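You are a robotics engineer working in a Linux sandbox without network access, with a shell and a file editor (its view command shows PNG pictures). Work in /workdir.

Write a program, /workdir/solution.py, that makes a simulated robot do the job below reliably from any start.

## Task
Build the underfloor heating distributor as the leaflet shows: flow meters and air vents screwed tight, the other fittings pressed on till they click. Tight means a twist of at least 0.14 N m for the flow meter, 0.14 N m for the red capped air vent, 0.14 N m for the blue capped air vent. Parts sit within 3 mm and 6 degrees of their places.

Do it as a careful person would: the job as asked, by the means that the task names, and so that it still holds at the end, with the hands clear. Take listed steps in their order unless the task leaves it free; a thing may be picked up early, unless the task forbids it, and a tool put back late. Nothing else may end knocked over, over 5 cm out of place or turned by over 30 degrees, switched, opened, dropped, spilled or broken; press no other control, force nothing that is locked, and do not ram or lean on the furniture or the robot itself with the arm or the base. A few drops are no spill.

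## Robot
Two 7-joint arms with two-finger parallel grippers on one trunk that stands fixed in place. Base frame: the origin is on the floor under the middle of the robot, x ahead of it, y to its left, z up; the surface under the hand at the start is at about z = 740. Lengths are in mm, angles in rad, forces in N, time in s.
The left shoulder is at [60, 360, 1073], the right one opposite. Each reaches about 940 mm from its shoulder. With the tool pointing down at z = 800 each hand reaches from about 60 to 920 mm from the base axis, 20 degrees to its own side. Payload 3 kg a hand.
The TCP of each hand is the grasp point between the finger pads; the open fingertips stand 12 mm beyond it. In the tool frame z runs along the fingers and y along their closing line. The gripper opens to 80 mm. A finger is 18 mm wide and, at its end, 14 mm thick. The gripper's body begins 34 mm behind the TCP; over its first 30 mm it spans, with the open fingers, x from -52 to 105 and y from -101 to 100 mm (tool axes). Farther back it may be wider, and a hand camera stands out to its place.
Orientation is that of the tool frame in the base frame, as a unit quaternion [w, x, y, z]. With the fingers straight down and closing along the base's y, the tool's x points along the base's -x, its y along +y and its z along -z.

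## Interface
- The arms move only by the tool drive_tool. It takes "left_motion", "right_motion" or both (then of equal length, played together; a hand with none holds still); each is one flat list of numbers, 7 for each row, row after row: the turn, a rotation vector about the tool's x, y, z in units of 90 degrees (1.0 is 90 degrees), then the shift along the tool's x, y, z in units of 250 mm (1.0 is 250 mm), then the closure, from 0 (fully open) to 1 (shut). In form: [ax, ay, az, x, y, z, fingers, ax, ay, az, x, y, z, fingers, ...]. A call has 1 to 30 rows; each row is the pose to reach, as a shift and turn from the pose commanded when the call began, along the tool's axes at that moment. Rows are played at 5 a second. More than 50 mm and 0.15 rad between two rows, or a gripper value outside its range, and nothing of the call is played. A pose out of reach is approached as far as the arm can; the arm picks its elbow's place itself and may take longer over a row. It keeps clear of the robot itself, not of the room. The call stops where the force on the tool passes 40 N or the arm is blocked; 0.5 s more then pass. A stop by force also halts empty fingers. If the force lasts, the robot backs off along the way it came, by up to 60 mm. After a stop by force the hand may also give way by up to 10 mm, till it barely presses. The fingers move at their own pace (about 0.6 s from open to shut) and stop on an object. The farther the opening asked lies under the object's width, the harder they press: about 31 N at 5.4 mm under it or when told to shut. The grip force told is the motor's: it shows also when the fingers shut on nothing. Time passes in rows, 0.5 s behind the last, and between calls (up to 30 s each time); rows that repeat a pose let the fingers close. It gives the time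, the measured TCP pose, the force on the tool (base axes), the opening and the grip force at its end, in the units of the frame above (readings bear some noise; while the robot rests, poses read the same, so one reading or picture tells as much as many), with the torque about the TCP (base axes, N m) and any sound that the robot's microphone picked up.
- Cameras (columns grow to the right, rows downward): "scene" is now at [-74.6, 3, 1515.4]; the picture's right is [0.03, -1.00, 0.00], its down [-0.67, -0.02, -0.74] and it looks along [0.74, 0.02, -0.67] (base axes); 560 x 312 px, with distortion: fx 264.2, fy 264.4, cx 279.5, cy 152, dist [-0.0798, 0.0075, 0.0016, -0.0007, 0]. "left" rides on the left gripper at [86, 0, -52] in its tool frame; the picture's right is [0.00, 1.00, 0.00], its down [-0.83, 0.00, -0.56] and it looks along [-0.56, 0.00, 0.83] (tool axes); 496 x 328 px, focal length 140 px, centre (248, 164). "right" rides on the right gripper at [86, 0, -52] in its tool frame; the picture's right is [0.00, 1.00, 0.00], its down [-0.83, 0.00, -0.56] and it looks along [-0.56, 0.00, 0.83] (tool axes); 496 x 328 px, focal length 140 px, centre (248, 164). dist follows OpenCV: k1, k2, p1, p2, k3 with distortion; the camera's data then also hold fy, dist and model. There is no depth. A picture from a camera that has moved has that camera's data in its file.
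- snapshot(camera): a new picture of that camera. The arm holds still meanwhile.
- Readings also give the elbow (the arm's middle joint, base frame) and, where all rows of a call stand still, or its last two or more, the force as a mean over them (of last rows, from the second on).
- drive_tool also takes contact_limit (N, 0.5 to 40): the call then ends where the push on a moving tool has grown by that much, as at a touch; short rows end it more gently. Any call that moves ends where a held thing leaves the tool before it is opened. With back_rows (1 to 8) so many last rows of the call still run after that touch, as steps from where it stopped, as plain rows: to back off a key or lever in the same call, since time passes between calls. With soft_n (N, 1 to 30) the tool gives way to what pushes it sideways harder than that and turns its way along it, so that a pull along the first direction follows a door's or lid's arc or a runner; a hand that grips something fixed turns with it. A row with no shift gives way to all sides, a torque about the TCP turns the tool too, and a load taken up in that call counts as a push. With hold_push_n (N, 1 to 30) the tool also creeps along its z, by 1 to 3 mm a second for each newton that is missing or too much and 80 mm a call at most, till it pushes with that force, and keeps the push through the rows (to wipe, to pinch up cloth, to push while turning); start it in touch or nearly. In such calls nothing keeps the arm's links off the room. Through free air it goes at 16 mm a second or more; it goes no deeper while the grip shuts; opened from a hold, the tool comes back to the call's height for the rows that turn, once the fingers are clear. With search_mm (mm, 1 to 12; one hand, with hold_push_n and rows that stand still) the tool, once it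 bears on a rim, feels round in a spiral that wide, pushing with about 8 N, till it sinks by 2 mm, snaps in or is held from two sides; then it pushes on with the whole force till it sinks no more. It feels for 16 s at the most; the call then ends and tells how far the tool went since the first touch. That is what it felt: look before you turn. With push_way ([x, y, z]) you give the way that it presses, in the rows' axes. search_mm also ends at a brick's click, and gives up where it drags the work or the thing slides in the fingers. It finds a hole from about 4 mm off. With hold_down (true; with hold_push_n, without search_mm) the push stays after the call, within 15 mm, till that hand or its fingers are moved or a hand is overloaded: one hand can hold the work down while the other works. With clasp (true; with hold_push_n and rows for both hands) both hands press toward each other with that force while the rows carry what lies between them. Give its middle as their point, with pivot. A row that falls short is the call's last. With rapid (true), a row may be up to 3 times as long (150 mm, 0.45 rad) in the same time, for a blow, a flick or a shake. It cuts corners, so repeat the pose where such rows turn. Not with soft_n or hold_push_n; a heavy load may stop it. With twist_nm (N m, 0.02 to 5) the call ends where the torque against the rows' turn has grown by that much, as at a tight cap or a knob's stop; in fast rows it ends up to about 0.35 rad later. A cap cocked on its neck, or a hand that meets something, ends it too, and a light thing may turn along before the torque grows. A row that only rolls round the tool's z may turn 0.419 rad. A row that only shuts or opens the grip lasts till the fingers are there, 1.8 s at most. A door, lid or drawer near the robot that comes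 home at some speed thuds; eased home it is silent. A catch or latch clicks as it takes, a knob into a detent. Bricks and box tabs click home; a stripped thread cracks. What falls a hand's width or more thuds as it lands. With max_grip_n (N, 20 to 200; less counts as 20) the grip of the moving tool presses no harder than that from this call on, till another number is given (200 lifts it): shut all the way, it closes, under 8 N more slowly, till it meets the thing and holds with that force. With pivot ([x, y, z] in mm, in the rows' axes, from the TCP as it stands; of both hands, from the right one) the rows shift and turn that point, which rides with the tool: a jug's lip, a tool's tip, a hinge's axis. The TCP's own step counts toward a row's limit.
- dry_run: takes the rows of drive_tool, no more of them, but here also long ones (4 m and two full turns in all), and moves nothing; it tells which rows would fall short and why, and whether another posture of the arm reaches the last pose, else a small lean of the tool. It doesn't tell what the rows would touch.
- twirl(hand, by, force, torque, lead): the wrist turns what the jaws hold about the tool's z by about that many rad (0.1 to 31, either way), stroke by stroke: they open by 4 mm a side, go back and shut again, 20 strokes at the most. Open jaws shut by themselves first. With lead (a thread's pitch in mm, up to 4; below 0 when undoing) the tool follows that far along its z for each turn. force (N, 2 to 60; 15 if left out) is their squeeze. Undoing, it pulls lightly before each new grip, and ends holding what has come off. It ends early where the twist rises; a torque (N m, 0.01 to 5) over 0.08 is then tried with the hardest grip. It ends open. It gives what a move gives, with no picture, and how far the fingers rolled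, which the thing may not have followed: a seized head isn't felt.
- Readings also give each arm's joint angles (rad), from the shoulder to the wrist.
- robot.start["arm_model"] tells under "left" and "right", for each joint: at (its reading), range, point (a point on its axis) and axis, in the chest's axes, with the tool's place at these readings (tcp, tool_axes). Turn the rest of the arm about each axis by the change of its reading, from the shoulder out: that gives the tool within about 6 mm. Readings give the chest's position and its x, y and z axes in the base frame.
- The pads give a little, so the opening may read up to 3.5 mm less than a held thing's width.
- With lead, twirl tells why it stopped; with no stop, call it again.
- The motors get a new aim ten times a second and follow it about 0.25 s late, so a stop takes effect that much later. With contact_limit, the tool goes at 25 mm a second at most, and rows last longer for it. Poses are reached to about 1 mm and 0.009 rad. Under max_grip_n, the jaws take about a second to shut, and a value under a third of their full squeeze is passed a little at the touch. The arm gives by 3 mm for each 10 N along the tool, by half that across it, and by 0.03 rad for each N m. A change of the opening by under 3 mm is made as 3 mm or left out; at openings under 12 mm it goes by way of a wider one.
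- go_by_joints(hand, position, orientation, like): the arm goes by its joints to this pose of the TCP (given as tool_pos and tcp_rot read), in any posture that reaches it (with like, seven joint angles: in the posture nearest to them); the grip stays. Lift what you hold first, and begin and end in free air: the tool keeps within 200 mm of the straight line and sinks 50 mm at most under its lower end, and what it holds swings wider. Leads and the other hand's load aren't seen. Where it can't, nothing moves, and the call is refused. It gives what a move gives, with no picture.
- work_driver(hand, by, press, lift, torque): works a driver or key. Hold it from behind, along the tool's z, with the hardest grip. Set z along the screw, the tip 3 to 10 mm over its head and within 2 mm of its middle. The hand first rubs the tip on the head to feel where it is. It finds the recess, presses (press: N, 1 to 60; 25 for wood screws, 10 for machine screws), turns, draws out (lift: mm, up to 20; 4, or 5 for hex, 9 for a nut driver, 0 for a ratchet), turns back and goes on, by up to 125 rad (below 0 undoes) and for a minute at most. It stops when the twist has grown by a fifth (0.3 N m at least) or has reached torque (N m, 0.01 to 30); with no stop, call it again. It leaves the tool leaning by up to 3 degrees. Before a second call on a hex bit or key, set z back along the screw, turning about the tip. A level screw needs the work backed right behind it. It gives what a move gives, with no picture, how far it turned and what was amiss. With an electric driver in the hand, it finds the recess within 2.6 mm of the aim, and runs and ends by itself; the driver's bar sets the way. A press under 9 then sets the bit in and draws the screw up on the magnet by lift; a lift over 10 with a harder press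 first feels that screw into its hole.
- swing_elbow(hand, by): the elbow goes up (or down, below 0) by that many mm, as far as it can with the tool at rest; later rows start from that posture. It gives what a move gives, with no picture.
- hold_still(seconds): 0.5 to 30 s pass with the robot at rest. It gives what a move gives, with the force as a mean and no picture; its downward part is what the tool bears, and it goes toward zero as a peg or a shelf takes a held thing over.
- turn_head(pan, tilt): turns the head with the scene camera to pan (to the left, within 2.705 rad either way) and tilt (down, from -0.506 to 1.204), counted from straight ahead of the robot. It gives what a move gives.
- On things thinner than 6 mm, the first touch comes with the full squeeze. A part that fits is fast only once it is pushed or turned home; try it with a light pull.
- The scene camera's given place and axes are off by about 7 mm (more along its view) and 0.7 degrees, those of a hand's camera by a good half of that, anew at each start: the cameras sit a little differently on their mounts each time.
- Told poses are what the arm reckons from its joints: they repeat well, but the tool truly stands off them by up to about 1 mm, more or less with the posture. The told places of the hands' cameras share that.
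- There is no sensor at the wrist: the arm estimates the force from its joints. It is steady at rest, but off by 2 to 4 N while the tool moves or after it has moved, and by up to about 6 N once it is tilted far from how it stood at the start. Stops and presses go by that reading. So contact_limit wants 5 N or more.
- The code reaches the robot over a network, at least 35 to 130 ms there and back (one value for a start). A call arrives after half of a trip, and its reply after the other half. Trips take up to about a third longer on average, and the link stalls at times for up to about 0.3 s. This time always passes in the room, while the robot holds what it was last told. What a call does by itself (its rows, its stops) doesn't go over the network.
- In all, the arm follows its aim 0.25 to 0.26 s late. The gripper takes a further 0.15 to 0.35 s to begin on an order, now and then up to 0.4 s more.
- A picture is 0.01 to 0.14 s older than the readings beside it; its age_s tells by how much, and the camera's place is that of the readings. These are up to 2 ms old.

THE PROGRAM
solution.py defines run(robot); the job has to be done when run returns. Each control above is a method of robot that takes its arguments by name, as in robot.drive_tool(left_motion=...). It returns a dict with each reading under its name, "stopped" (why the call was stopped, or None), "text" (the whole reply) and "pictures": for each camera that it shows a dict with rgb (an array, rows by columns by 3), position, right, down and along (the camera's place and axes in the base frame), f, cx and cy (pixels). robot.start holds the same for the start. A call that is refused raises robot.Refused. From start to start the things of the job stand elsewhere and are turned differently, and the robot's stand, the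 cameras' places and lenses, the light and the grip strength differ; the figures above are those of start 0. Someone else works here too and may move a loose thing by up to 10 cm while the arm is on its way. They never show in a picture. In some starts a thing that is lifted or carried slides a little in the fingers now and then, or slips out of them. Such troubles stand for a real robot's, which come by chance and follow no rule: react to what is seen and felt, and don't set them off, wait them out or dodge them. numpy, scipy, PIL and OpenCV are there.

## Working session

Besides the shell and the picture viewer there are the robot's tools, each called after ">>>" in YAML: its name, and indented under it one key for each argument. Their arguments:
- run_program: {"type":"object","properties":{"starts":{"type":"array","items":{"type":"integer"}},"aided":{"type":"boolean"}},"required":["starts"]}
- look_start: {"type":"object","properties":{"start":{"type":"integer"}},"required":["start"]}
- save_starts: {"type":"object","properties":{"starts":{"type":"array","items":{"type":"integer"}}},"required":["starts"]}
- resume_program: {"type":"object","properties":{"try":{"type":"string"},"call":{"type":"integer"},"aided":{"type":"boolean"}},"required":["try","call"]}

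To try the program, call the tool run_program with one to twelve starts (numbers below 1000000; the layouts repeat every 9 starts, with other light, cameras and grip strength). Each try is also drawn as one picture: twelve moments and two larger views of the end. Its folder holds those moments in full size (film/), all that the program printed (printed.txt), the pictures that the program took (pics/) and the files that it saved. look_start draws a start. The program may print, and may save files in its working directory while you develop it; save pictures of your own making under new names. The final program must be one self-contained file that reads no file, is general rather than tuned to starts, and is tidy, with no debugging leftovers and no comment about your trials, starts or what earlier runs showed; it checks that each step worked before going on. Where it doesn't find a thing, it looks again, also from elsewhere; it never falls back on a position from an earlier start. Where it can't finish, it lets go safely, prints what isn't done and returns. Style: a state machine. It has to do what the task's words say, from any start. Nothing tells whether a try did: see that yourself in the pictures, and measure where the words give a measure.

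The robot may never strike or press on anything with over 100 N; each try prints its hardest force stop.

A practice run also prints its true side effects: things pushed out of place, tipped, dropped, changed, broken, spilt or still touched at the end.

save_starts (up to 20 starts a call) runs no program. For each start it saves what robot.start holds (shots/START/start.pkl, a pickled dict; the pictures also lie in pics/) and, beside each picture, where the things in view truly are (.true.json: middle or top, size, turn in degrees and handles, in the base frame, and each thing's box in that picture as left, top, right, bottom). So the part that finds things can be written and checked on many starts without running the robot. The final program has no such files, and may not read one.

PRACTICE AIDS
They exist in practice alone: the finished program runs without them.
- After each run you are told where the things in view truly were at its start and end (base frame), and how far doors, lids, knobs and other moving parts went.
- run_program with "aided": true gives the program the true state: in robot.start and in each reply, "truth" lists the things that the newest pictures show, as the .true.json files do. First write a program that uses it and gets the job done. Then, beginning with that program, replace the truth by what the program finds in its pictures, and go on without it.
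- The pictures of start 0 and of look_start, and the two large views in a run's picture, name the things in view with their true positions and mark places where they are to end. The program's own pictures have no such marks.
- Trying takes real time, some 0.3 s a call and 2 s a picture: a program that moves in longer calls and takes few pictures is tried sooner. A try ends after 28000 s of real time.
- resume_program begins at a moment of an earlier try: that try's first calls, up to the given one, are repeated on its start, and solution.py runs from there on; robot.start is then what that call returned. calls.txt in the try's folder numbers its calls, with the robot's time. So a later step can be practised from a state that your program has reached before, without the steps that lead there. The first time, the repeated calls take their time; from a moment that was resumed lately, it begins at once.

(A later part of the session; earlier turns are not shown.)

View /workdir/v/a.png

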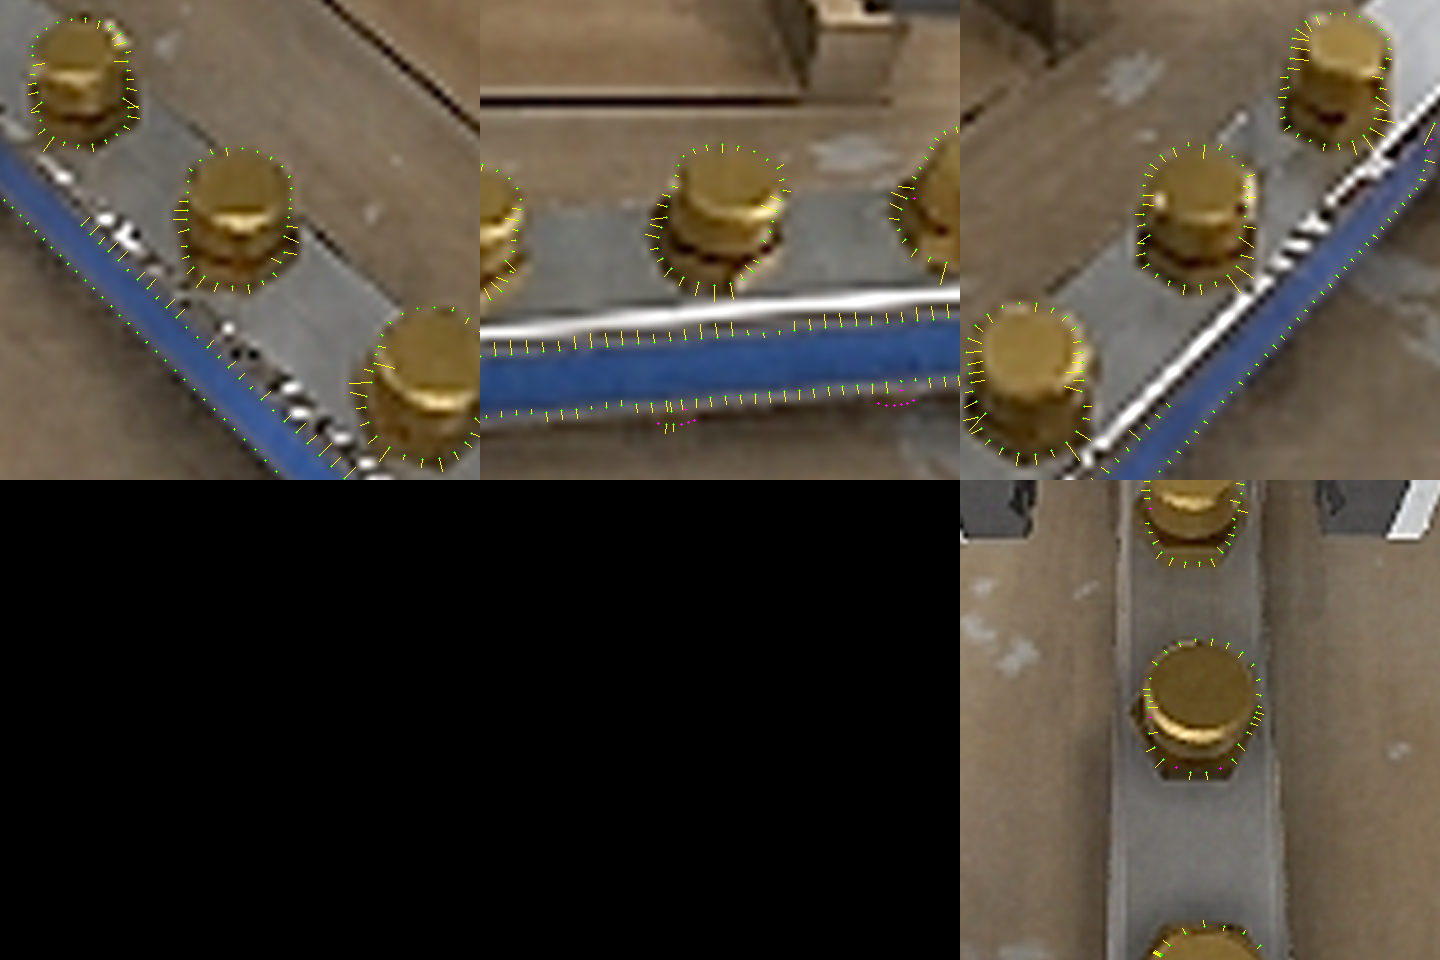

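```bash
cd /workdir/dev; ls; wc -l src/*; diff -r src src_040 && echo same; cat src/00_head.py src/10_shapes.py
```

```text
bad1.pk
bad2.pk
barp.pk
bars.py
barset.py
build.sh
cal0.py
cal5.pkl
cal_run5.pkl
clamp_px.pk
colours.pk
crop.py
debug.py
dims.py
e1.py
e10.py
e11.py
e12.py
e2.py
e20.py
e21.py
e22.py
e23.py
e24.py
e3.py
e4.py
e5.py
e6.py
e7.py
e8.py
e9.py
ed.py
geo.py
h1.py
h2.py
h3.py
h4.py
h5.py
h6.py
lg.py
lib0.py
lib1.py
lib2.py
load.py
mkres.py
nominal.pk
o0.txt
o1.txt
offs.py
pix.npy
pk.py
proto.py
protolib.py
res.py
rises.py
screws.py
sets.py
show.py
slips.py
src
src_026
src_027
src_028
src_029
src_031
src_033
src_038
src_040
t1.py
t10.py
t11.py
t12.py
t13.py
t14.py
t15.py
t16.py
t17.py
t18.py
t19.py
t2.py
t20.py
t21.py
t22.py
t23.py
t24.py
t25.py
t26.py
t27.py
t28.py
t29.py
t3.py
t30.py
t31.py
t32.py
t33.py
t34.py
t35.py
t36.py
t37.py
t38.py
t39.py
t4.py
t40.py
t41.py
t42.py
t43.py
t44.py
t45.py
t46.py
t47.py
t48.py
t49.py
t5.py
t50.py
t51.py
t52.py
t53.py
t54.py
t6.py
t7.py
t8.py
t9.py
  112 src/00_head.py
  203 src/10_shapes.py
  168 src/20_camera.py
  183 src/30_fit.py
  228 src/35_world.py
  390 src/40_plan.py
  131 src/50_hand.py
  551 src/60_machine.py
 1966 total
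same
"""Builds the underfloor heating distributor in the order of its leaflet.

Lengths are in mm, angles in degrees unless noted, and places are in the robot's base frame.
"""
import re
from copy import copy
from dataclasses import dataclass
from enum import Enum
from functools import cached_property, lru_cache, partial
from itertools import product

import cv2
import numpy as np
from scipy.optimize import least_squares
from scipy.spatial.transform import Rotation

# ---------------------------------------------------------------- geometry

UP = np.array([0.0, 0.0, 1.0])
DOWN = np.diag([-1.0, 1.0, -1.0])       # fingers down, closing along the base's y
SIGN = {"left": 1, "right": -1}


def vec(*values):
    return np.array(values, float)


def unit(vectors):
    return vectors / np.linalg.norm(vectors, axis=-1, keepdims=True)


def turn(axes, angles):
    return Rotation.from_euler(axes, angles, degrees=True).as_matrix()


def tool(yaw, lean=0.0, roll=0.0):
    """Orientation of a tool that points down, rolled, leaning forward and then yawed."""
    return turn("ZYX", [yaw, -lean, roll]) @ DOWN


def heading(rots):
    """The yaw of tools: where their cameras look."""
    return np.degrees(np.arctan2(-rots[..., 1, 0], -rots[..., 0, 0]))


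def about(axes):
    """Turns about these axes, by as many degrees as they are long."""
    return Rotation.from_rotvec(axes, degrees=True).as_matrix()


def between(rot, other):
    return float(np.degrees(Rotation.from_matrix(rot.T @ other).magnitude()))


def swing(start, goal):
    """The least turn that takes one direction into another."""
    axis = np.cross(start, goal)
    return about(unit(axis + 1e-12) * np.degrees(np.arctan2(np.linalg.norm(axis), start @ goal)))


def wrap(angle, period=360.0):
    return (angle + period / 2) % period - period / 2


def ramp(values, zero, one):
    return np.clip((values - zero) / (one - zero), 0, 1)


def flat(point):
    return vec(point[0], point[1], 0.0)


def apart(a, b):
    return float(np.hypot(a[0] - b[0], a[1] - b[1]))


class Pose:
    def __init__(self, pos, rot):
        self.pos, self.rot = pos, rot

    def __matmul__(self, other):
        return Pose(self.place(other.pos), self.rot @ other.rot)

    @property
    def tilt(self):
        return float(np.degrees(np.arccos(np.clip(self.rot[2, 2], -1, 1))))

    @property
    def yaw(self):
        return float(np.degrees(np.arctan2(self.rot[1, 0], self.rot[0, 0])))

    def place(self, points):
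        return self.pos + points @ self.rot.T

    def inverse(self):
        return Pose(-self.pos @ self.rot, self.rot.T)

    def shifted(self, shift):
        return Pose(self.pos + shift, self.rot)

    def turned(self, rot, pivot):
        return Pose(pivot + rot @ (self.pos - pivot), rot @ self.rot)

    def near(self, other, way, angle):
        return np.linalg.norm(self.pos - other.pos) < way and between(self.rot, other.rot) < angle

    def at_height(self, z):
        return Pose(flat(self.pos) + z * UP, self.rot)


class Trouble(Exception):
    """A step did not go as planned."""


# ---------------------------------------------------------------- shapes of the things

RED, BLUE, WHITE, BLACK, BRASS, GREY, WOOD = range(7)      # the last two are not told apart in pictures


class Solid:
    """A convex piece of one colour between two rings of corners."""

    def __init__(self, low, high, colour):
        n = len(low)
        self.colour, self.corners = colour, np.vstack([low, high])
        this, following = np.arange(n), (np.arange(n) + 1) % n
        faces = np.vstack([np.c_[this, following, this + n], [0, 1, 2], [n, n + 1, n + 2]])
        a, b, c = self.corners[faces.T]
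        normals = unit(np.cross(b - a, c - a))
        self.normals = normals * np.sign(np.sum(normals * (a - self.corners.mean(0)), 1))[:, None]
        self.levels = np.sum(self.normals * a, 1)
        # Each edge: its two corners and the two faces that meet in it.
        self.edges = np.vstack([np.c_[this, following, this, this * 0 + n],
                                np.c_[this + n, following + n, this, this * 0 + n + 1],
                                np.c_[following, following + n, this, following]])


def block(xs, ys, zs, colour):
    ring = vec(xs[0], ys[0], xs[1], ys[0], xs[1], ys[1], xs[0], ys[1]).reshape(4, 2)
    return Solid(*(np.c_[ring, np.full(4, z)] for z in zs), colour)


def drum(radii, zs, colour, x=0.0, y=0.0, sides=20):
    """An upright cylinder or, with two radii, a cone."""
    angles = np.arange(sides) * 2 * np.pi / sides
    return Solid(*(np.c_[x + r * np.cos(angles), y + r * np.sin(angles), np.full(sides, z)]
                   for r, z in zip(np.broadcast_to(radii, 2), zs)), colour)


class Shape:
    """A thing as a set of solids in its own frame, whose origin is the middle of its foot."""

    def __init__(self, *solids):
        self.solids = solids
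        self.corners = np.vstack([s.corners for s in solids])
        self.colours = np.array([s.colour for s in solids])
        most = max(len(s.levels) for s in solids)
        self.normals = np.float32([np.resize(s.normals, (most, 3)) for s in solids])
        self.levels = np.float32([np.resize(s.levels, most) for s in solids])
        self.middle = (self.corners.min(0) + self.corners.max(0)) / 2
        self.radius = np.linalg.norm(self.corners - self.middle, axis=1).max()

    def cast(self, origins, rays):
        """How far each ray goes till it meets a solid, and which one that is."""
        normals = self.normals.reshape(-1, 3).T
        shape = (-1, *self.levels.shape)
        rates = (np.float32(rays) @ normals).reshape(shape) + np.float32(1e-9)
        steps = (self.levels - (np.float32(origins) @ normals).reshape(shape)) / rates
        enter = np.where(rates < 0, steps, -np.inf).max(2)
        leave = np.where(rates > 0, steps, np.inf).min(2)
        depths = np.where((enter < leave) & (enter > 0), enter, np.inf)
        return depths.min(1), depths.argmin(1)

    def holds(self, points):
        return (np.einsum("sfk,nk->nsf", self.normals, np.float32(points)) < self.levels).all(2).any(1)

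    @cached_property
    def frame(self):
        """Points along all edges."""
        points = np.vstack([np.linspace(*solid.corners[ends], int(np.ptp(solid.corners[ends], axis=0).max() / 6) + 2)
                            for solid in self.solids for ends in solid.edges[:, :2]])
        return points[np.unique(np.round(points / 5), axis=0, return_index=True)[1]]

    @cached_property
    def skin(self):
        """Points spread over the open surface where its colour is known: places, normals and colours."""
        rng = np.random.default_rng(0)
        rays = unit(rng.normal(size=(4000, 3)))
        origins = rng.uniform(self.corners.min(0), self.corners.max(0), rays.shape) - 2.1 * self.radius * rays
        depths, which = self.cast(origins, rays)
        colours = np.where(np.isfinite(depths), self.colours[which], GREY)
        groups = [np.flatnonzero(colours == colour) for colour in range(GREY)]
        shares = np.sqrt([len(group) for group in groups])
        hit = np.concatenate([group[:int(140 * share / shares.sum())] for group, share in zip(groups, shares)])
        points, which = origins[hit] + depths[hit, None] * rays[hit], which[hit]
        face = (np.einsum("nfk,nk->nf", self.normals[which], points) - self.levels[which]).argmax(1)
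        return np.float32(points), self.normals[which, face], colours[hit]


def prism(ring, ys, colour):
    """A piece along a bar, from the corners of its cross-section about the bar's axis."""
    return Solid(*(np.c_[ring[:, 0], np.full(len(ring), y), ring[:, 1] + 16] for y in ys), colour)


def hexagon(radius):
    angles = np.radians(np.arange(30, 390, 60))
    return radius * np.c_[np.cos(angles), np.sin(angles)]


def bevelled(half, low, high, bevel=3.5):
    side = vec(half - bevel, low, half, low + bevel, half, high - bevel, half - bevel, high).reshape(4, 2)
    return np.vstack([side, side[::-1] * [-1, 1]])


BARS = ("red bar", "blue bar")
STUDS = (0.0, -48.0, 48.0)                      # places along a bar
VENT_STUD, DIAL_STUD, WHEEL_STEM = -130.0, 126.0, 172.0
BAR_TOP = 32.0
SEATS = {"red": vec(48, 0, 68), "blue": vec(-48, 0, 40)}
BRACKETS = (88.0, -88.0)
PINS = (22.4, -22.4)


def bar_shape(colour, stud):
    return Shape(
        prism(bevelled(16, -16, 16), (-148, 147.5), GREY), prism(bevelled(15, -16.5, 14.5), (148.5, 189.5), BRASS),
        prism(hexagon(15.9), (189.5, 204), BRASS), prism(hexagon(10.8), (-157.3, -148), BRASS),
        *(block((x, x + 0.3), (-66, 66), (7, 25), colour) for x in (-16.3, 16)),
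        *(block((-20, 20), (y - 2, y + 2), (2, 29), GREY) for y in (-74, 74)),
        *(drum(13.2, (32, 32.3), colour, y=y) for y in STUDS),
        *(drum(stud, (32.3, 41), BRASS, y=y) for y in STUDS),
        *(drum(9.5, (-18, 0), GREY, y=y) for y in STUDS),
        drum(4.3, (32, 40.3), BRASS, y=VENT_STUD), drum(4.5, (32, 39.7), BRASS, y=DIAL_STUD),
        drum(4, (30.5, 41.3), GREY, y=WHEEL_STEM))


def board_shape():
    solids = [block((-97, 97), (-124, 124), (0, 12), WOOD)]
    for y in BRACKETS:
        ys = (y - 10, y + 10)
        solids.append(block((-84, 84), ys, (12, 15), GREY))
        for colour, (x, _, z) in zip((RED, BLUE), SEATS.values()):
            solids += [block((x - 28, x + 28), ys, (15, z), GREY),
                       block((x - 28.3, x - 28), (y - 8, y + 8), (z - 15, z - 1), colour)]
            for pin in PINS:
                solids += [block((x + pin - 5.4, x + pin + 5.4), ys, (z, z + 32), BLACK),
                           drum(2.4, (z + 32, z + 41), GREY, x + pin, y, 8)]
    return Shape(*solids)


def vent_shape(colour):
    return Shape(drum(11.5, (0, 10.6), BRASS), drum(14.2, (10.6, 35), BRASS), drum((14.2, 6), (35, 40), BRASS),
                 drum(7.7, (40, 48.5), colour))


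def thermometer_shape(colour):
    return Shape(drum(10, (0, 10.5), GREY), drum(16.6, (10.5, 22), colour), drum(14.1, (22, 22.4), WHITE))


def wheel_shape(colour):
    return Shape(drum(10, (0, 10), colour), drum(20, (10, 21.6), colour), drum(4.9, (21.6, 23.2), GREY))


def finger_shape():
    """A finger in the tool's axes, from the middle of the grip at its pad."""
    def ring(ys, z):
        return vec(-10, ys[0], z, 10, ys[0], z, 10, ys[1], z, -10, ys[1], z).reshape(4, 3)
    return Shape(block((-9.5, 9.5), (0, 14.5), (-7, 12.5), GREY), Solid(ring((2, 16), -7), ring((12, 30), -36), GREY))


SHAPES = {
    "finger": finger_shape(),
    "board": board_shape(),
    "rest": Shape(block((-25, 25), (-125, 125), (0, 6), WOOD),
                  *(block((-25, 25), (y - 10, y + 10), (6, 26), WOOD) for y in (-112, 112))),
    "red bar": bar_shape(RED, 5.4), "blue bar": bar_shape(BLUE, 10.3),
    "clamp": Shape(block((-28, 28), (-10, 10), (0, 14), BLACK)),
    "flow meter": Shape(drum(12.7, (0, 13), BRASS), drum(10.3, (13, 21.5), RED), drum(7.3, (21.5, 56.3), WHITE),
                        drum(7.2, (56.3, 58.9), RED)),
    "actuator": Shape(drum(16, (0, 12), GREY), drum(19.6, (12, 43.6), WHITE),
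                      drum((19.6, 12.2), (43.6, 48.4), WHITE), drum(9.2, (48.4, 50.8), BLUE)),
    "red vent": vent_shape(RED), "blue vent": vent_shape(BLUE),
    "red thermometer": thermometer_shape(RED), "blue thermometer": thermometer_shape(BLUE),
    "red wheel": wheel_shape(RED), "blue wheel": wheel_shape(BLUE),
}


class Thing(Pose):
    def __init__(self, name, pose):
        super().__init__(pose.pos, pose.rot)
        self.name, self.shape, self.reliefs = name, SHAPES[name], {}

    @property
    def middle(self):
        return self.place(self.shape.middle)

    def put(self, pose):
        self.pos, self.rot, self.reliefs = pose.pos, pose.rot, {}

    def cast(self, origins, rays):
        return self.shape.cast((origins - self.pos) @ self.rot, rays @ self.rot)

    def relief(self, margin):
        """The height of its top, grown all round by a margin, on a grid of whole mm; and where that begins."""
        if not self.reliefs:
            corners = self.place(self.shape.corners)
            low, high = np.int32(corners.min(0)) - 1, np.int32(corners.max(0)) + 2
            grid = np.dstack(np.meshgrid(*map(np.arange, low[:2], high[:2]), high[2], indexing="ij"))
            depths = np.array([self.cast(row, vec(0.001, 0.002, -1)[None])[0] for row in grid])
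            self.reliefs[0] = np.float32(np.maximum(high[2] - depths, 0)), low[:2]
        if margin not in self.reliefs:
            (heights, corner), wide = self.reliefs[0], int(margin)
            disc = np.uint8(np.hypot(*np.ogrid[-wide:wide + 1, -wide:wide + 1]) <= margin)
            self.reliefs[margin] = cv2.dilate(np.pad(heights, wide), disc) + margin, corner - wide
        return self.reliefs[margin]
```

```bash
cd /workdir/dev; cat src/20_camera.py src/30_fit.py
```

```text
# ---------------------------------------------------------------- pictures

GRIPPER_ROW = 282
TABLE_HUE = vec(0.15, 0, -0.21)         # logarithms of the table's red, green and blue under white light


class View:
    """A picture of a hand's camera, with the place that it was taken from."""

    def __init__(self, picture, mount, tint, fingers):
        self.tint, self.fingers = tint, fingers
        self.rgb, self.focal = np.ascontiguousarray(picture["rgb"]), picture["f"]
        self.centre = vec(picture["cx"], picture["cy"]) - 0.5
        axes = np.c_[picture["right"], picture["down"], picture["along"]]
        self.told = vec(*picture["position"]), Rotation.from_matrix(axes).as_matrix()
        self.correct(mount)

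    def correct(self, mount):
        """Applies the shift and twist by which the camera sits off its told place."""
        pos, rot = self.told
        self.pos = pos + rot @ mount[:3]
        self.rot = rot @ about(mount[3:])

    def project(self, points):
        """The pixels of these points, and their depths."""
        local = (points - self.pos) @ self.rot
        return local[..., :2] / np.maximum(local[..., 2:], 5.0) * self.focal + self.centre, local[..., 2]

    def rays(self, pixels):
        plane = (pixels - self.centre) / self.focal
        return unit(np.concatenate([plane, np.ones_like(plane[..., :1])], -1) @ self.rot.T)

    def meet(self, pixels, height):
        rays = self.rays(pixels)
        return self.pos + rays * ((height - self.pos[2]) / rays[..., 2])[..., None]

    def within(self, pixels, border=2):
        """Whether pixels lie in the picture, off the gripper's body that fills its last rows."""
        return ((pixels > border) & (pixels < vec(self.rgb.shape[1] - 1, GRIPPER_ROW) - border)).all(-1)

    @cached_property
    def colours(self):
        """How much each pixel looks red, blue, white, black and brass; lightness counts against the wood nearby."""
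        rgb = np.log(self.rgb + np.float32(4)) - self.tint
        u, v, light = rgb[..., 0] - rgb[..., 1], rgb[..., 2] - rgb[..., 1], rgb.max(2)
        wood = ramp(u - v, 0.18, 0.28) * ramp(u, 0.45, 0.3) * ramp(v, -0.6, -0.45)
        wood[GRIPPER_ROW:] = 0
        around = np.median(light[:180:3, ::3])
        for size in (101, 41):
            total, weight = (cv2.blur(cv2.blur(layer, (size, size)), (size, size)) for layer in (wood * light, wood))
            around = (total + 0.1 * around) / (weight + 0.1)
        light, warmth = light - around, u - v
        return np.array([ramp(u, 0.35, 0.65) * ramp(v, -0.7, -0.4), ramp(warmth, -0.35, -0.75),
                         ramp(abs(warmth), 0.24, 0.1) * ramp(light, -0.45, -0.15),
                         ramp(light + 1.2 * np.minimum(warmth, 0.6), -0.15, -0.55)
                         * np.interp(warmth, (-0.5, -0.25, 0.7, 1.0), (0, 1, 1, 0)),
                         ramp(v, -0.35, -0.6) * ramp(u, 0.75, 0.5), 0 * u, 0 * u], np.float32)

    def cover(self, things, colour):
        """Which pixels the pieces of one colour of these things fill."""
        mask = np.zeros(self.rgb.shape[:2], np.uint8)
        for thing in things:
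            for solid in thing.shape.solids:
                if solid.colour == colour:
                    pixels, depths = self.project(thing.place(solid.corners))
                    if depths.max() > 5:
                        cv2.fillConvexPoly(mask, cv2.convexHull(np.int32(pixels * 8)), 1, shift=3)
        return cv2.dilate(mask, np.ones((5, 5))) > 0

    def behold(self, things, pixels):
        """The distance, colour and number of the solid that each pixel would show, of these things."""
        rays = self.rays(pixels)
        nearest, colours, solids = np.full(len(rays), np.inf), np.full(len(rays), WOOD), np.full(len(rays), -1)
        for number, thing in enumerate(things):
            aimed = np.flatnonzero(np.linalg.norm(np.cross(rays, thing.middle - self.pos), axis=1) < thing.shape.radius)
            if len(aimed):
                depths, which = thing.cast(self.pos, rays[aimed])
                nearer = depths < nearest[aimed]
                aimed, which = aimed[nearer], which[nearer]
                nearest[aimed], colours[aimed] = depths[nearer], thing.shape.colours[which]
                solids[aimed] = which + 100 * number
        return nearest, colours, solids


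def colour_cast(views, table):
    """What a camera adds to the logarithms of red, green and blue, judged by the bare front of the table."""
    spots = np.dstack(np.meshgrid(np.arange(480, 640, 8), np.arange(-300, 300, 8), table)).reshape(-1, 3)
    samples = []
    for view in views:
        pixels, depths = view.project(spots)
        columns, rows = np.int32(pixels[view.within(pixels) & (depths > 15)]).T
        samples.append(np.log(view.rgb[rows, columns] + np.float32(4)))
    samples = np.vstack(samples)
    return np.float32(np.median(samples - samples[:, 1:2], 0) - TABLE_HUE)


def peak(patch):
    """Where the highest point of a 3 x 3 patch of samples lies, counted from its middle."""
    slope = vec(patch[2, 1] - patch[0, 1], patch[1, 2] - patch[1, 0]) / 2
    mixed = (patch[2, 2] + patch[0, 0] - patch[2, 0] - patch[0, 2]) / 4
    bend = np.diag([patch[2, 1] + patch[0, 1], patch[1, 2] + patch[1, 0]]) - 2 * patch[1, 1] * np.eye(2)
    return -np.linalg.lstsq(bend + mixed * (1 - np.eye(2)), slope, rcond=None)[0]


def table_map(view, grid):
    """The table's grain as seen from above, and the mm per pixel where it can be used."""
    pixels, depths = view.project(grid)
    u, v = np.float32(pixels).transpose(2, 0, 1)
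    rgb = cv2.remap(view.rgb, u, v, cv2.INTER_CUBIC).astype(np.float32) + 8
    coarseness = 1 / (np.minimum(*(np.hypot(np.gradient(u, axis=k), np.gradient(v, axis=k)) for k in (0, 1))) + 1e-6)
    good = (depths > 20) & (u > 3) & (u < view.rgb.shape[1] - 4) & (v > 3) & (v < 200) & (coarseness < 3)
    red, green, blue = rgb.transpose(2, 0, 1)
    things = (blue > 1.15 * red) | (green < 0.58 * red) | (rgb.max(2) < 60) | (blue < 0.33 * red)
    good &= cv2.dilate(np.uint8(things), np.ones((11, 11))) == 0
    grain = cv2.GaussianBlur(np.log(blue), (0, 0), 1.3) - cv2.GaussianBlur(np.log(blue), (0, 0), 6)
    return grain, np.where(cv2.erode(np.uint8(good), np.ones((33, 33))) > 0, coarseness, np.inf)


def table_marks(views, grid, slack, half=14):
    """Marks on the table that several views show, as rows of mark, view, pixel and weight."""
    grains, coarseness = map(np.array, zip(*(table_map(view, grid) for view in views)))
    sharpest = coarseness.argmin(0)
    strength = np.take_along_axis(np.array([cv2.cornerMinEigenVal(g, 15) for g in grains]), sharpest[None], 0)[0]
    strength[np.isfinite(coarseness).sum(0) < 2] = 0
    wide = half + slack
    strength[:wide], strength[-wide:], strength[:, :wide], strength[:, -wide:] = 0, 0, 0, 0
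    spots = np.argwhere((strength == cv2.dilate(strength, np.ones((21, 21)))) & (strength > 0))
    rows = []
    for mark, (i, j) in enumerate(sorted(spots, key=lambda s: -strength[s[0], s[1]])[:150]):
        patch = grains[sharpest[i, j], i - half:i + half + 1, j - half:j + half + 1]
        sightings = []
        for k in np.flatnonzero(np.isfinite(coarseness[:, i, j])):
            match = cv2.matchTemplate(grains[k, i - wide:i + wide + 1, j - wide:j + wide + 1], patch,
                                      cv2.TM_CCOEFF_NORMED)
            a, b = np.unravel_index(match.argmax(), match.shape)
            if match[a, b] > 0.75 and min(a, b) > 0 and max(a, b) < 2 * slack:
                shift = vec(a, b) - slack + np.clip(peak(match[a - 1:a + 2, b - 1:b + 2]), -1, 1)
                pixel = views[k].project(grid[i, j] + flat(shift))[0]
                sightings.append((mark, k, *pixel, 1 / (0.3 + 0.3 * coarseness[k, i, j])))
        if len(sightings) > 1:
            rows += sightings
    return np.array(rows).reshape(-1, 5)


def calibrate(views, table, rough):
    """The mount with which a camera's views agree on the table's marks; in the rough pass, also the table's height."""
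    middle = np.mean([view.pos for view in views], 0).round()
    xs, ys = np.meshgrid(middle[0] + np.arange(-220, 280), middle[1] + np.arange(-300, 320), indexing="ij")
    rows = table_marks(views, np.dstack([xs, ys, np.full(xs.shape, table)]), 12 if rough else 4)
    if len(rows) < 60:
        raise Trouble("too few marks on the table to calibrate a camera")
    marks, weights = np.unique(rows[:, 0], return_inverse=True)[1], rows[:, 4]

    def scatter(values):
        places = np.zeros((len(rows), 3))
        for k, view in enumerate(views):
            view.correct(values[:6])
            places[rows[:, 1] == k] = view.meet(rows[rows[:, 1] == k, 2:4], table + values[6:].sum())
        means = np.c_[[np.bincount(marks, places[:, k] * weights ** 2) for k in (0, 1)]].T
        means /= np.bincount(marks, weights ** 2)[:, None]
        return ((places[:, :2] - means[marks]) * weights[:, None]).ravel()

    best = least_squares(scatter, np.zeros(7 if rough else 6), loss="cauchy", f_scale=0.7).x
    if np.median(np.abs(scatter(best))) > 1:
        raise Trouble("the views of the table do not agree")
    return best[:6], table + best[6:].sum()


# ---------------------------------------------------------------- finding things in pictures

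SLIDE, LIFT, SPIN, TIP = [0, 1], [2], [5], [3, 4]       # ways in which a thing may be off
FREE = SLIDE + LIFT + TIP + SPIN


def outline(thing, view, others, near=None):
    """Points on a thing's visible colour edges: places, pixels, outward ways, colours within and without."""
    eye = (view.pos - thing.pos) @ thing.rot
    pieces = []
    for k, solid in enumerate(thing.shape.solids):
        front = solid.normals @ eye > solid.levels
        edges = solid.edges[front[solid.edges[:, 2]] != front[solid.edges[:, 3]]]
        a, b = solid.corners[edges[:, 0]], solid.corners[edges[:, 1]]
        counts = np.ceil(np.linalg.norm(b - a, axis=1) / 3).astype(int)
        edge = np.repeat(np.arange(len(a)), counts)
        share = (np.arange(len(edge)) - (np.cumsum(counts) - counts)[edge] + 0.5) / counts[edge]
        points = a[edge] + share[:, None] * (b - a)[edge]
        pieces.append(np.c_[points, points + 0.05 * unit(b - a)[edge],
                            points + 0.01 * (points - solid.corners.mean(0)), np.full(len(edge), k)])
    pieces = np.vstack(pieces)
    points, owner = thing.place(pieces[:, :3]), pieces[:, 9].astype(int)
    pixels, depths = view.project(points)
    keep = (depths > 15) & view.within(pixels, 4)
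    if near is not None:
        keep &= np.linalg.norm(points - near[0], axis=1) < near[1]
    pieces, points, owner, pixels = pieces[keep], points[keep], owner[keep], pixels[keep]
    along, away = (view.project(thing.place(pieces[:, k:k + 3]))[0] - pixels for k in (3, 6))
    ways = unit(along[:, ::-1] * [1, -1] + 1e-12)
    ways *= np.sign(np.sum(ways * away, 1))[:, None]
    scene = [thing, *others, *view.fingers]
    _, inner, solids = view.behold(scene, pixels - ways)
    behind, outer, _ = view.behold(scene, pixels + 1.2 * ways)
    keep = (solids == owner) & (behind > np.linalg.norm(points - view.pos, axis=1) - 4)
    keep &= (inner != outer) & (np.minimum(inner, outer) < GREY)
    return points[keep], pixels[keep], ways[keep], inner[keep], outer[keep]


def edge_offsets(view, pixels, ways, inner, outer, reach):
    """How far along their ways the picture's edges lie from these pixels; NaN where there is none."""
    steps = np.arange(-reach - 2, reach + 2.1, 0.5)
    u, v = np.float32(pixels[:, None] + steps[None, :, None] * ways[:, None]).transpose(2, 0, 1)
    rgb = cv2.remap(view.rgb, u, v, cv2.INTER_CUBIC, borderMode=cv2.BORDER_REPLICATE).astype(np.float32)
    looks = np.array([cv2.remap(colour, u, v, cv2.INTER_LINEAR) for colour in view.colours])
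    index = np.arange(len(pixels))
    sides = looks[inner, index] - looks[outer, index]
    contrast = ramp(sides[:, :-6] - sides[:, 6:], 0.1, 0.5)
    response = np.linalg.norm(rgb[:, 4:-2] - rgb[:, 2:-4], axis=2) * contrast
    best = response[:, 1:-1].argmax(1) + 1
    before, top, after = (response[index, best + k] for k in (-1, 0, 1))
    offsets = steps[best + 3] + 0.25 * (after - before) / np.maximum(2 * top - before - after, 1e-3)
    return np.where((top > 6) & (top >= before) & (top >= after), offsets, np.nan)


@dataclass
class Fit:
    """A thing's pose in pictures; how many points of its outline they should show, and the share that they do."""
    pose: Pose
    points: int
    share: float


def settle(thing, views, ways_off, others=(), near=None, reaches=(4, 2.5, 1.5)):
    """The pose near a thing's own in which its outline lies on the pictures' edges."""
    others = [t for t in others if t is not thing]
    pivot = thing.middle if near is None else near[0]
    basis = np.eye(6)[ways_off] if np.ndim(ways_off) == 1 else np.array(ways_off)
    for reach in reaches:
        slopes, offsets = [np.zeros((0, len(basis)))], [np.zeros(0)]
        for view in views:
            points, pixels, ways, inner, outer = outline(thing, view, others, near)
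            if len(points):
                shifts = basis[:, None, :3] + np.cross(np.radians(basis[:, None, 3:]), points - pivot)
                slopes.append(np.sum((view.project(points + 0.1 * shifts)[0] - pixels) * ways, 2).T * 10)
                offsets.append(edge_offsets(view, pixels, ways, inner, outer, reach))
        slopes, offsets = np.vstack(slopes), np.concatenate(offsets)
        found = np.isfinite(offsets)
        slopes, misses, step = slopes[found], offsets[found], np.zeros(len(basis))
        for scale in (reach, reach / 2, 0.7, 0.5, 0.5):
            weights = 1 / (1 + ((misses - slopes @ step) / scale) ** 2)
            step = np.linalg.solve(slopes.T * weights @ slopes + 0.3 * np.eye(len(basis)), slopes.T * weights @ misses)
        shift, twist = np.split(step @ basis, 2)
        thing = Thing(thing.name, thing.turned(about(twist), pivot).shifted(shift))
    return Fit(thing, len(offsets), np.sum(abs(misses - slopes @ step) < 1) / max(len(offsets), 1))


class Search:
    """Looks in some views for things that explain colours which the known things leave unexplained."""

    def __init__(self, views, known):
        self.views, self.known, self.rng = views, [], np.random.default_rng(0)
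        self.votes = []
        for view in views:
            colours = view.colours.copy()
            for colour in (WHITE, BLACK):       # wide stretches of these are the room
                colours[colour] *= ramp(cv2.blur(colours[colour], (81, 81)), 0.7, 0.45)
            votes = 2 * colours - 1
            votes[:, view.cover(view.fingers, GREY)] = 0
            self.votes.append(votes)
        self.explain(known)

    def explain(self, things):
        """Where known things are, their colours count for nothing and other colours may be hidden."""
        self.known += things
        for view, votes in zip(self.views, self.votes):
            for colour in range(WOOD):
                mask = view.cover(things, colour)
                votes[:, mask] = np.maximum(votes[:, mask], 0)
                for shown in (WHITE, BLACK) if colour == GREY else (colour,):
                    votes[shown, mask] = 0

    def likeness(self, shape, places, rots):
        """From -1 to 1: how well the views show a shape's colours in each of these poses."""
        points, normals, colours = shape.skin
        turned = np.float32(rots).transpose(0, 2, 1)
        points, normals = np.float32(places)[:, None] + points @ turned, normals @ turned
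        total, weight = 0, 1
        for view, votes in zip(self.views, self.votes):
            sight = points - np.float32(view.pos)
            local = sight @ np.float32(view.rot)
            pixels = local[..., :2] * (view.focal / np.maximum(local[..., 2:], 5)) + np.float32(view.centre + 0.5)
            seen = view.within(pixels) & (local[..., 2] > 15)
            facing = np.maximum(-np.einsum("hnk,hnk->hn", normals, sight), 0)
            nearness = np.minimum(250 / np.linalg.norm(sight[:, 0], axis=1), 1) ** 2
            weights = facing * seen * (nearness / (facing.sum(1) + 1e-3))[:, None]
            columns, rows = np.int32(pixels * seen[..., None]).transpose(2, 0, 1)
            total, weight = total + (weights * votes[colours, rows, columns]).sum(1), weight + weights.sum(1)
        return total / weight

    def guesses(self, shape, rots, floors):
        """Places where the shape, so turned and lying on such floors, would cover a pixel of its colour."""
        points, _, colours = shape.skin
        chosen, source = (self.rng.integers(count, size=len(rots)) for count in (len(points), len(self.views)))
        offsets = np.einsum("hij,hj->hi", rots, points[chosen])
        heights = floors - (rots[:, 2] @ shape.corners.T).min(1) + offsets[:, 2]
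        places = np.full(offsets.shape, np.nan)
        for k, (view, votes) in enumerate(zip(self.views, self.votes)):
            for colour in set(colours):
                pixels = np.argwhere(votes[colour] > 0.3)[:, ::-1]
                pixels = pixels[view.rays(pixels)[:, 2] < -0.2]
                mine = (source == k) & (colours[chosen] == colour)
                if len(pixels):
                    places[mine] = view.meet(self.rng.choice(pixels, mine.sum()), heights[mine]) - offsets[mine]
        return places

    def find(self, name, rots, floors, allowed, ways_off):
        """The best pose of a thing, grown from guesses with these turns, and its likeness."""
        shape = SHAPES[name]
        places = self.guesses(shape, rots, floors)
        kept = np.flatnonzero(allowed(places + rots @ shape.middle))[:1200 if len(ways_off) < 4 else 8000]
        if not len(kept):
            return None, -1.0
        places, rots = places[kept], rots[kept]
        scores = self.likeness(shape, places, rots)
        spread = np.zeros(6)
        spread[ways_off] = np.r_[np.ones(3), np.full(3, 80 / shape.radius)][ways_off]
        for size in (5, 3, 1.5) if len(ways_off) < 4 else (6, 5, 4, 3, 2, 1.5, 1):
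            best = np.argsort(-scores)[:20 if len(ways_off) < 4 else 40]
            steps = self.rng.normal(size=(len(best), 20, 6)) * size * spread
            steps[:, 0] = 0
            steps, parents = steps.reshape(-1, 6), np.repeat(best, 20)
            middles = places[parents] + rots[parents] @ shape.middle + steps[:, :3]
            rots = about(steps[:, 3:]) @ rots[parents]
            places = middles - rots @ shape.middle
            scores = self.likeness(shape, places, rots) - ~allowed(middles)
            if size > 2:            # each line of descent keeps its best, so that none is crowded out early
                winners = scores.reshape(-1, 20).argmax(1) + 20 * np.arange(len(best))
                places, rots, scores = places[winners], rots[winners], scores[winners]
        best = scores.argmax()
        return Thing(name, Pose(places[best], rots[best])), float(scores[best])

    def resting(self, name, tilt, floor, allowed, yaws=(0, 360)):
        rots = turn("z", self.rng.uniform(*yaws, size=(8000, 1))) @ turn("x", tilt)
        return self.find(name, rots, floor, allowed, SLIDE + SPIN)

    def fallen(self, name, floors, allowed, yaw):
        if name in BARS:        # a bar may lie on any side, but not steeply
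            rots = turn("ZXY", self.rng.normal((yaw, 0, 0), (15, 6, 90), size=(30000, 3)))
        else:
            rots = Rotation.from_quat(self.rng.normal(size=(30000, 4))).as_matrix()
        return self.find(name, rots, self.rng.choice(floors, len(rots)), allowed, FREE)
```

```bash
cd /workdir/dev; cat src/35_world.py
```

```text
# ---------------------------------------------------------------- what stands where

@dataclass(frozen=True)
class Kind:
    width: float            # between the pads
    heights: tuple          # of the pads' middle over the foot; beyond the first two, for fallen parts alone
    entered: float          # a foot that stands no higher than this over its seat has found its stud
    screwed: bool = False
    round: bool = True
    rim: float = 10.0       # how high the foot stands where it has missed
    rests: tuple = (0, 90)  # the tilts at which it lies still
    topple: float = 8.0     # let go at twice this angle from such a tilt, it still falls back
    cocks: bool = False     # whether its socket is so short that it can click while askew


KINDS = {
    "bar": Kind(32.0, (14,), 4.0, round=False, rim=BAR_TOP, topple=4.0),
    "clamp": Kind(20.0, (13.5, 15, 7, 10), 5.5, round=False, topple=17.0),
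    "meter": Kind(14.6, (38, 43, 35), 7.3, screwed=True, rests=(0, 97)),
    "actuator": Kind(39.2, (32, 37, 25), 5.5, rests=(0, 90, 143, 180)),
    "vent": Kind(28.6, (27, 31, 22), 6.3, screwed=True),
    "thermometer": Kind(33.2, (15, 19, 8, 11), 7.4, rests=(0, 58, 90, 180), cocks=True),
    "wheel": Kind(40.0, (15, 19, 8, 11), 6.0, rests=(0, 47, 90, 180)),
}
REST_HEIGHT, OUTLETS = 26.0, 18.0       # a bar's underside on its rest; how far its outlets hang down
WALL = 245.0                            # how far behind the board's middle the leaflet stands
EDGE = 380.0                            # where the table begins


def kind_of(thing):
    return KINDS[thing.name.split()[-1]]


def stands(thing):
    return thing.tilt < 4


def nearest_rest(part):
    return min(kind_of(part).rests, key=lambda rest: abs(rest - part.tilt))


def toppled(part, floor):
    """The pose that a part takes when it is let go on a floor."""
    axis = unit(np.cross(UP, part.rot[:, 2]) + 1e-12)
    pose = part.turned(about(axis * (nearest_rest(part) - part.tilt)), part.middle)
    return pose.shifted((floor - pose.place(part.shape.corners)[:, 2].min()) * UP)


class Slot:
    """A place in the distributor, given in the frame of the board or bar that carries it."""

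    def __init__(self, name, base, offset):
        self.name, self.base, self.offset, self.filled = name, base, Pose(offset, np.eye(3)), False
        self.part = Thing(name, self.seat)

    @property
    def seat(self):
        return self.base @ self.offset


def leaflet(board):
    """All slots, in the order in which they are filled."""
    bars = {colour: Slot(f"{colour} bar", board, SEATS[colour]) for colour in ("blue", "red")}

    def on_bar(colour, name, along):
        return Slot(name, bars[colour].part, vec(0, along, BAR_TOP))

    return [*bars.values(),
            *(Slot("clamp", board, SEATS[colour] + vec(0, y, BAR_TOP)) for y in BRACKETS for colour in SEATS),
            *(on_bar("red", "flow meter", y) for y in sorted(STUDS)),
            *(on_bar("blue", "actuator", y) for y in STUDS),
            *(on_bar(colour, f"{colour} vent", VENT_STUD) for colour in ("blue", "red")),
            *(on_bar(colour, f"{colour} thermometer", DIAL_STUD) for colour in ("red", "blue")),
            *(on_bar(colour, f"{colour} wheel", WHEEL_STEM) for colour in ("red", "blue"))]


class Terrain:
    """The heights of some things, as seen from above."""
    CORNER, SIZE = np.array([0, -1200]), np.array([1400, 2400])

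    def __init__(self, things):
        self.things, self.grids = things, {}

    def shortfall(self, points, margin):
        """By how much sets of points would have to rise to keep a margin from the things."""
        if margin not in self.grids:
            self.grids[margin] = np.zeros(self.SIZE, np.float32)
            for thing in self.things:
                heights, corner = thing.relief(margin)
                i, j = corner - self.CORNER
                window = self.grids[margin][i:i + heights.shape[0], j:j + heights.shape[1]]
                np.maximum(window, heights, out=window)
        cells = np.clip(np.int32(points[..., :2] - self.CORNER + 0.5), 0, self.SIZE - 1)
        return (self.grids[margin][cells[..., 0], cells[..., 1]] - points[..., 2]).max(-1)


class World:
    """What is known of the table and the things on it."""
    RARITY = ("bar", "actuator", "wheel", "thermometer", "vent", "meter", "clamp")      # plainest to see first

    def __init__(self, table):
        self.table, self.board = table, None
        self.rests, self.slots, self.loose, self.missing = [], [], [], []
        self.buried = []        # missing parts that may lie under a fallen bar

    @property
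    def fixtures(self):
        return [self.board, *self.rests, *(slot.part for slot in self.slots if slot.filled)] if self.board else []

    @property
    def things(self):
        return self.fixtures + self.loose

    def terrain(self, without=None):
        return Terrain([thing for thing in self.things if thing is not without])

    def vacant(self, points, shunned=()):
        """Whether points lie where the middle of a further thing can be, and off some shunned places."""
        x, y, z = points.T
        far = self.board.pos[0] + WALL + 40 if self.board else 1000
        free = (x > EDGE) & (x < far) & (abs(y) < 800) & (z > self.table) & (z < self.table + 150)
        for place in shunned:
            free &= np.linalg.norm(points - place, axis=1) > 30
        for thing in self.things:
            near = np.flatnonzero(free & (np.linalg.norm(points - thing.middle, axis=1) < thing.shape.radius))
            free[near] = ~thing.shape.holds(thing.inverse().place(points[near]))
        return free

    def on_rest(self, part):
        return part.name in BARS and any(apart(part.pos, rest.pos) < 60 and part.pos[2] > self.table + REST_HEIGHT - 4
                                         for rest in self.rests)

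    def can_lie(self, part):
        """Whether a further part is in a vacant place, lying on the table or on its rest, or propped by things."""
        points = part.place(part.shape.frame)
        lies = part.near(toppled(part, self.table), 4, 6) or part.name in BARS and stands(part)
        propped = self.terrain().shortfall(points, 3) > 0 and points[:, 2].min() > self.table - 3
        return self.vacant(part.middle[None])[0] and (lies or propped)

    def lose(self, part):
        self.loose.remove(part)
        self.missing.append(part)

    def refit(self, thing, views, distance, **options):
        """A thing's pose in those views that are near enough; what stands is taken to stay upright."""
        views = [view for view in views if np.linalg.norm(view.pos - thing.middle) < distance + thing.shape.radius]
        if stands(thing) or len(views) < 2 or abs(thing.tilt - nearest_rest(thing)) < 0.1:
            spinless = stands(thing) and thing.name != "board" and kind_of(thing).round
            return settle(thing, views, SLIDE if spinless else SLIDE + SPIN, self.things, **options)
        fit = settle(thing, views, FREE, self.things, **options)
        rested = Thing(thing.name, toppled(fit.pose, self.table))
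        if abs(rested.middle[2] - fit.pose.middle[2]) < 3 and abs(rested.tilt - fit.pose.tilt) < 6:
            others = [other for other in self.things if other is not thing]
            return settle(rested, views, SLIDE + SPIN, others, reaches=(2.5, 1.5))
        return fit

    def review(self, views):
        """Corrects the poses of the loose parts that these views show well, or finds them missing."""
        for part in list(self.loose):
            fit = self.refit(part, views, 200)
            if fit.points > 25 and fit.share < 0.45:
                wider = self.refit(part, views, 200, reaches=(10, 7, 4, 2.5, 1.5))
                fit = wider if wider.share > 0.55 else fit
            if fit.points > 15 and fit.share > 0.45:
                part.put(fit.pose)
            elif fit.points > 25 and fit.share < (0.2 if stands(part) else 0.35):
                self.lose(part)

    def find_board(self, views):
        guess, _ = Search(views, []).resting("board", 0, self.table, self.vacant, (-25, 25))
        fit = guess and self.refit(guess, views, 300)
        if not fit or fit.share < 0.4:
            raise Trouble("the board is not to be seen")
        self.board = Thing("board", fit.pose)
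        self.slots = leaflet(self.board)
        self.missing = [Thing(slot.name, slot.seat) for slot in self.slots]

    def find_missing(self, views):
        search = Search(views, self.things)
        for part in sorted(self.missing, key=lambda part: self.RARITY.index(part.name.split()[-1])):
            fit = self.sighting(part, search)
            if fit:
                part.put(fit.pose)
                self.missing.remove(part)
                self.loose.append(part)
                search.explain([part])
                if part.name in BARS and len(self.rests) < len(BARS):
                    self.rests.append(Thing("rest", part.at_height(self.table)))

    def guess(self, part, tilt, floor, search, shunned):
        """Where the pictures' colours suggest a part that rests at a tilt or, with none, lies anyhow."""
        allowed = partial(self.vacant, shunned=shunned)
        yaw = np.degrees(np.arctan2(-part.rot[0, 1], part.rot[1, 1]))       # a bar does not turn far unseen
        if tilt is None:
            tops = vec(0, 0, 0, 0, 12, *(seat[2] + BAR_TOP for seat in SEATS.values()))
            return search.fallen(part.name, floor + tops, allowed, yaw)
        return search.resting(part.name, tilt, floor, allowed, (yaw - 25, yaw + 25) if part.name in BARS else (0, 360))

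    def candidates(self, part, tilt, floor, search):
        """Fits of a part at the likeliest places; the best is also tried turned, for colours hardly tell its ends."""
        refit, fits, tried = partial(self.refit, views=search.views, distance=350, reaches=(4, 3, 2.5, 2, 1.5)), [], []
        for _ in range(3):
            guess, likeness = self.guess(part, tilt, floor, search, tried)
            if likeness < -0.15:
                break
            tried.append(guess.middle)
            fits.append(refit(guess))
            yield fits[-1]
        if fits and tilt not in (0, 180) and part.name not in BARS:
            best = max(fits, key=lambda fit: fit.share * (fit.points > 15)).pose
            for spin in (180, 135, -135, 45, -45, 90, -90):
                yield refit(Thing(part.name, best.turned(turn("z", spin), best.middle)))

    def sighting(self, part, search):
        """The best fit of a part that is not yet accounted for; None if there is none."""
        best, needed, enough = None, 0.42, 0.72
        ways = [(tilt, self.table) for tilt in (*kind_of(part).rests, None)]
        if part.name in BARS:
            needed, enough, ways = 0.33, 0.5, [(0, self.table + REST_HEIGHT - OUTLETS), ways[0], ways[-1]]
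        for tilt, floor in ways:
            for fit in self.candidates(part, tilt, floor, search):
                if fit.points > 15 and fit.share > needed and self.can_lie(fit.pose):
                    if fit.share > enough:
                        return fit
                    best, needed = fit, fit.share + (0.06 if stands(fit.pose) else 0.02)
        return best
```

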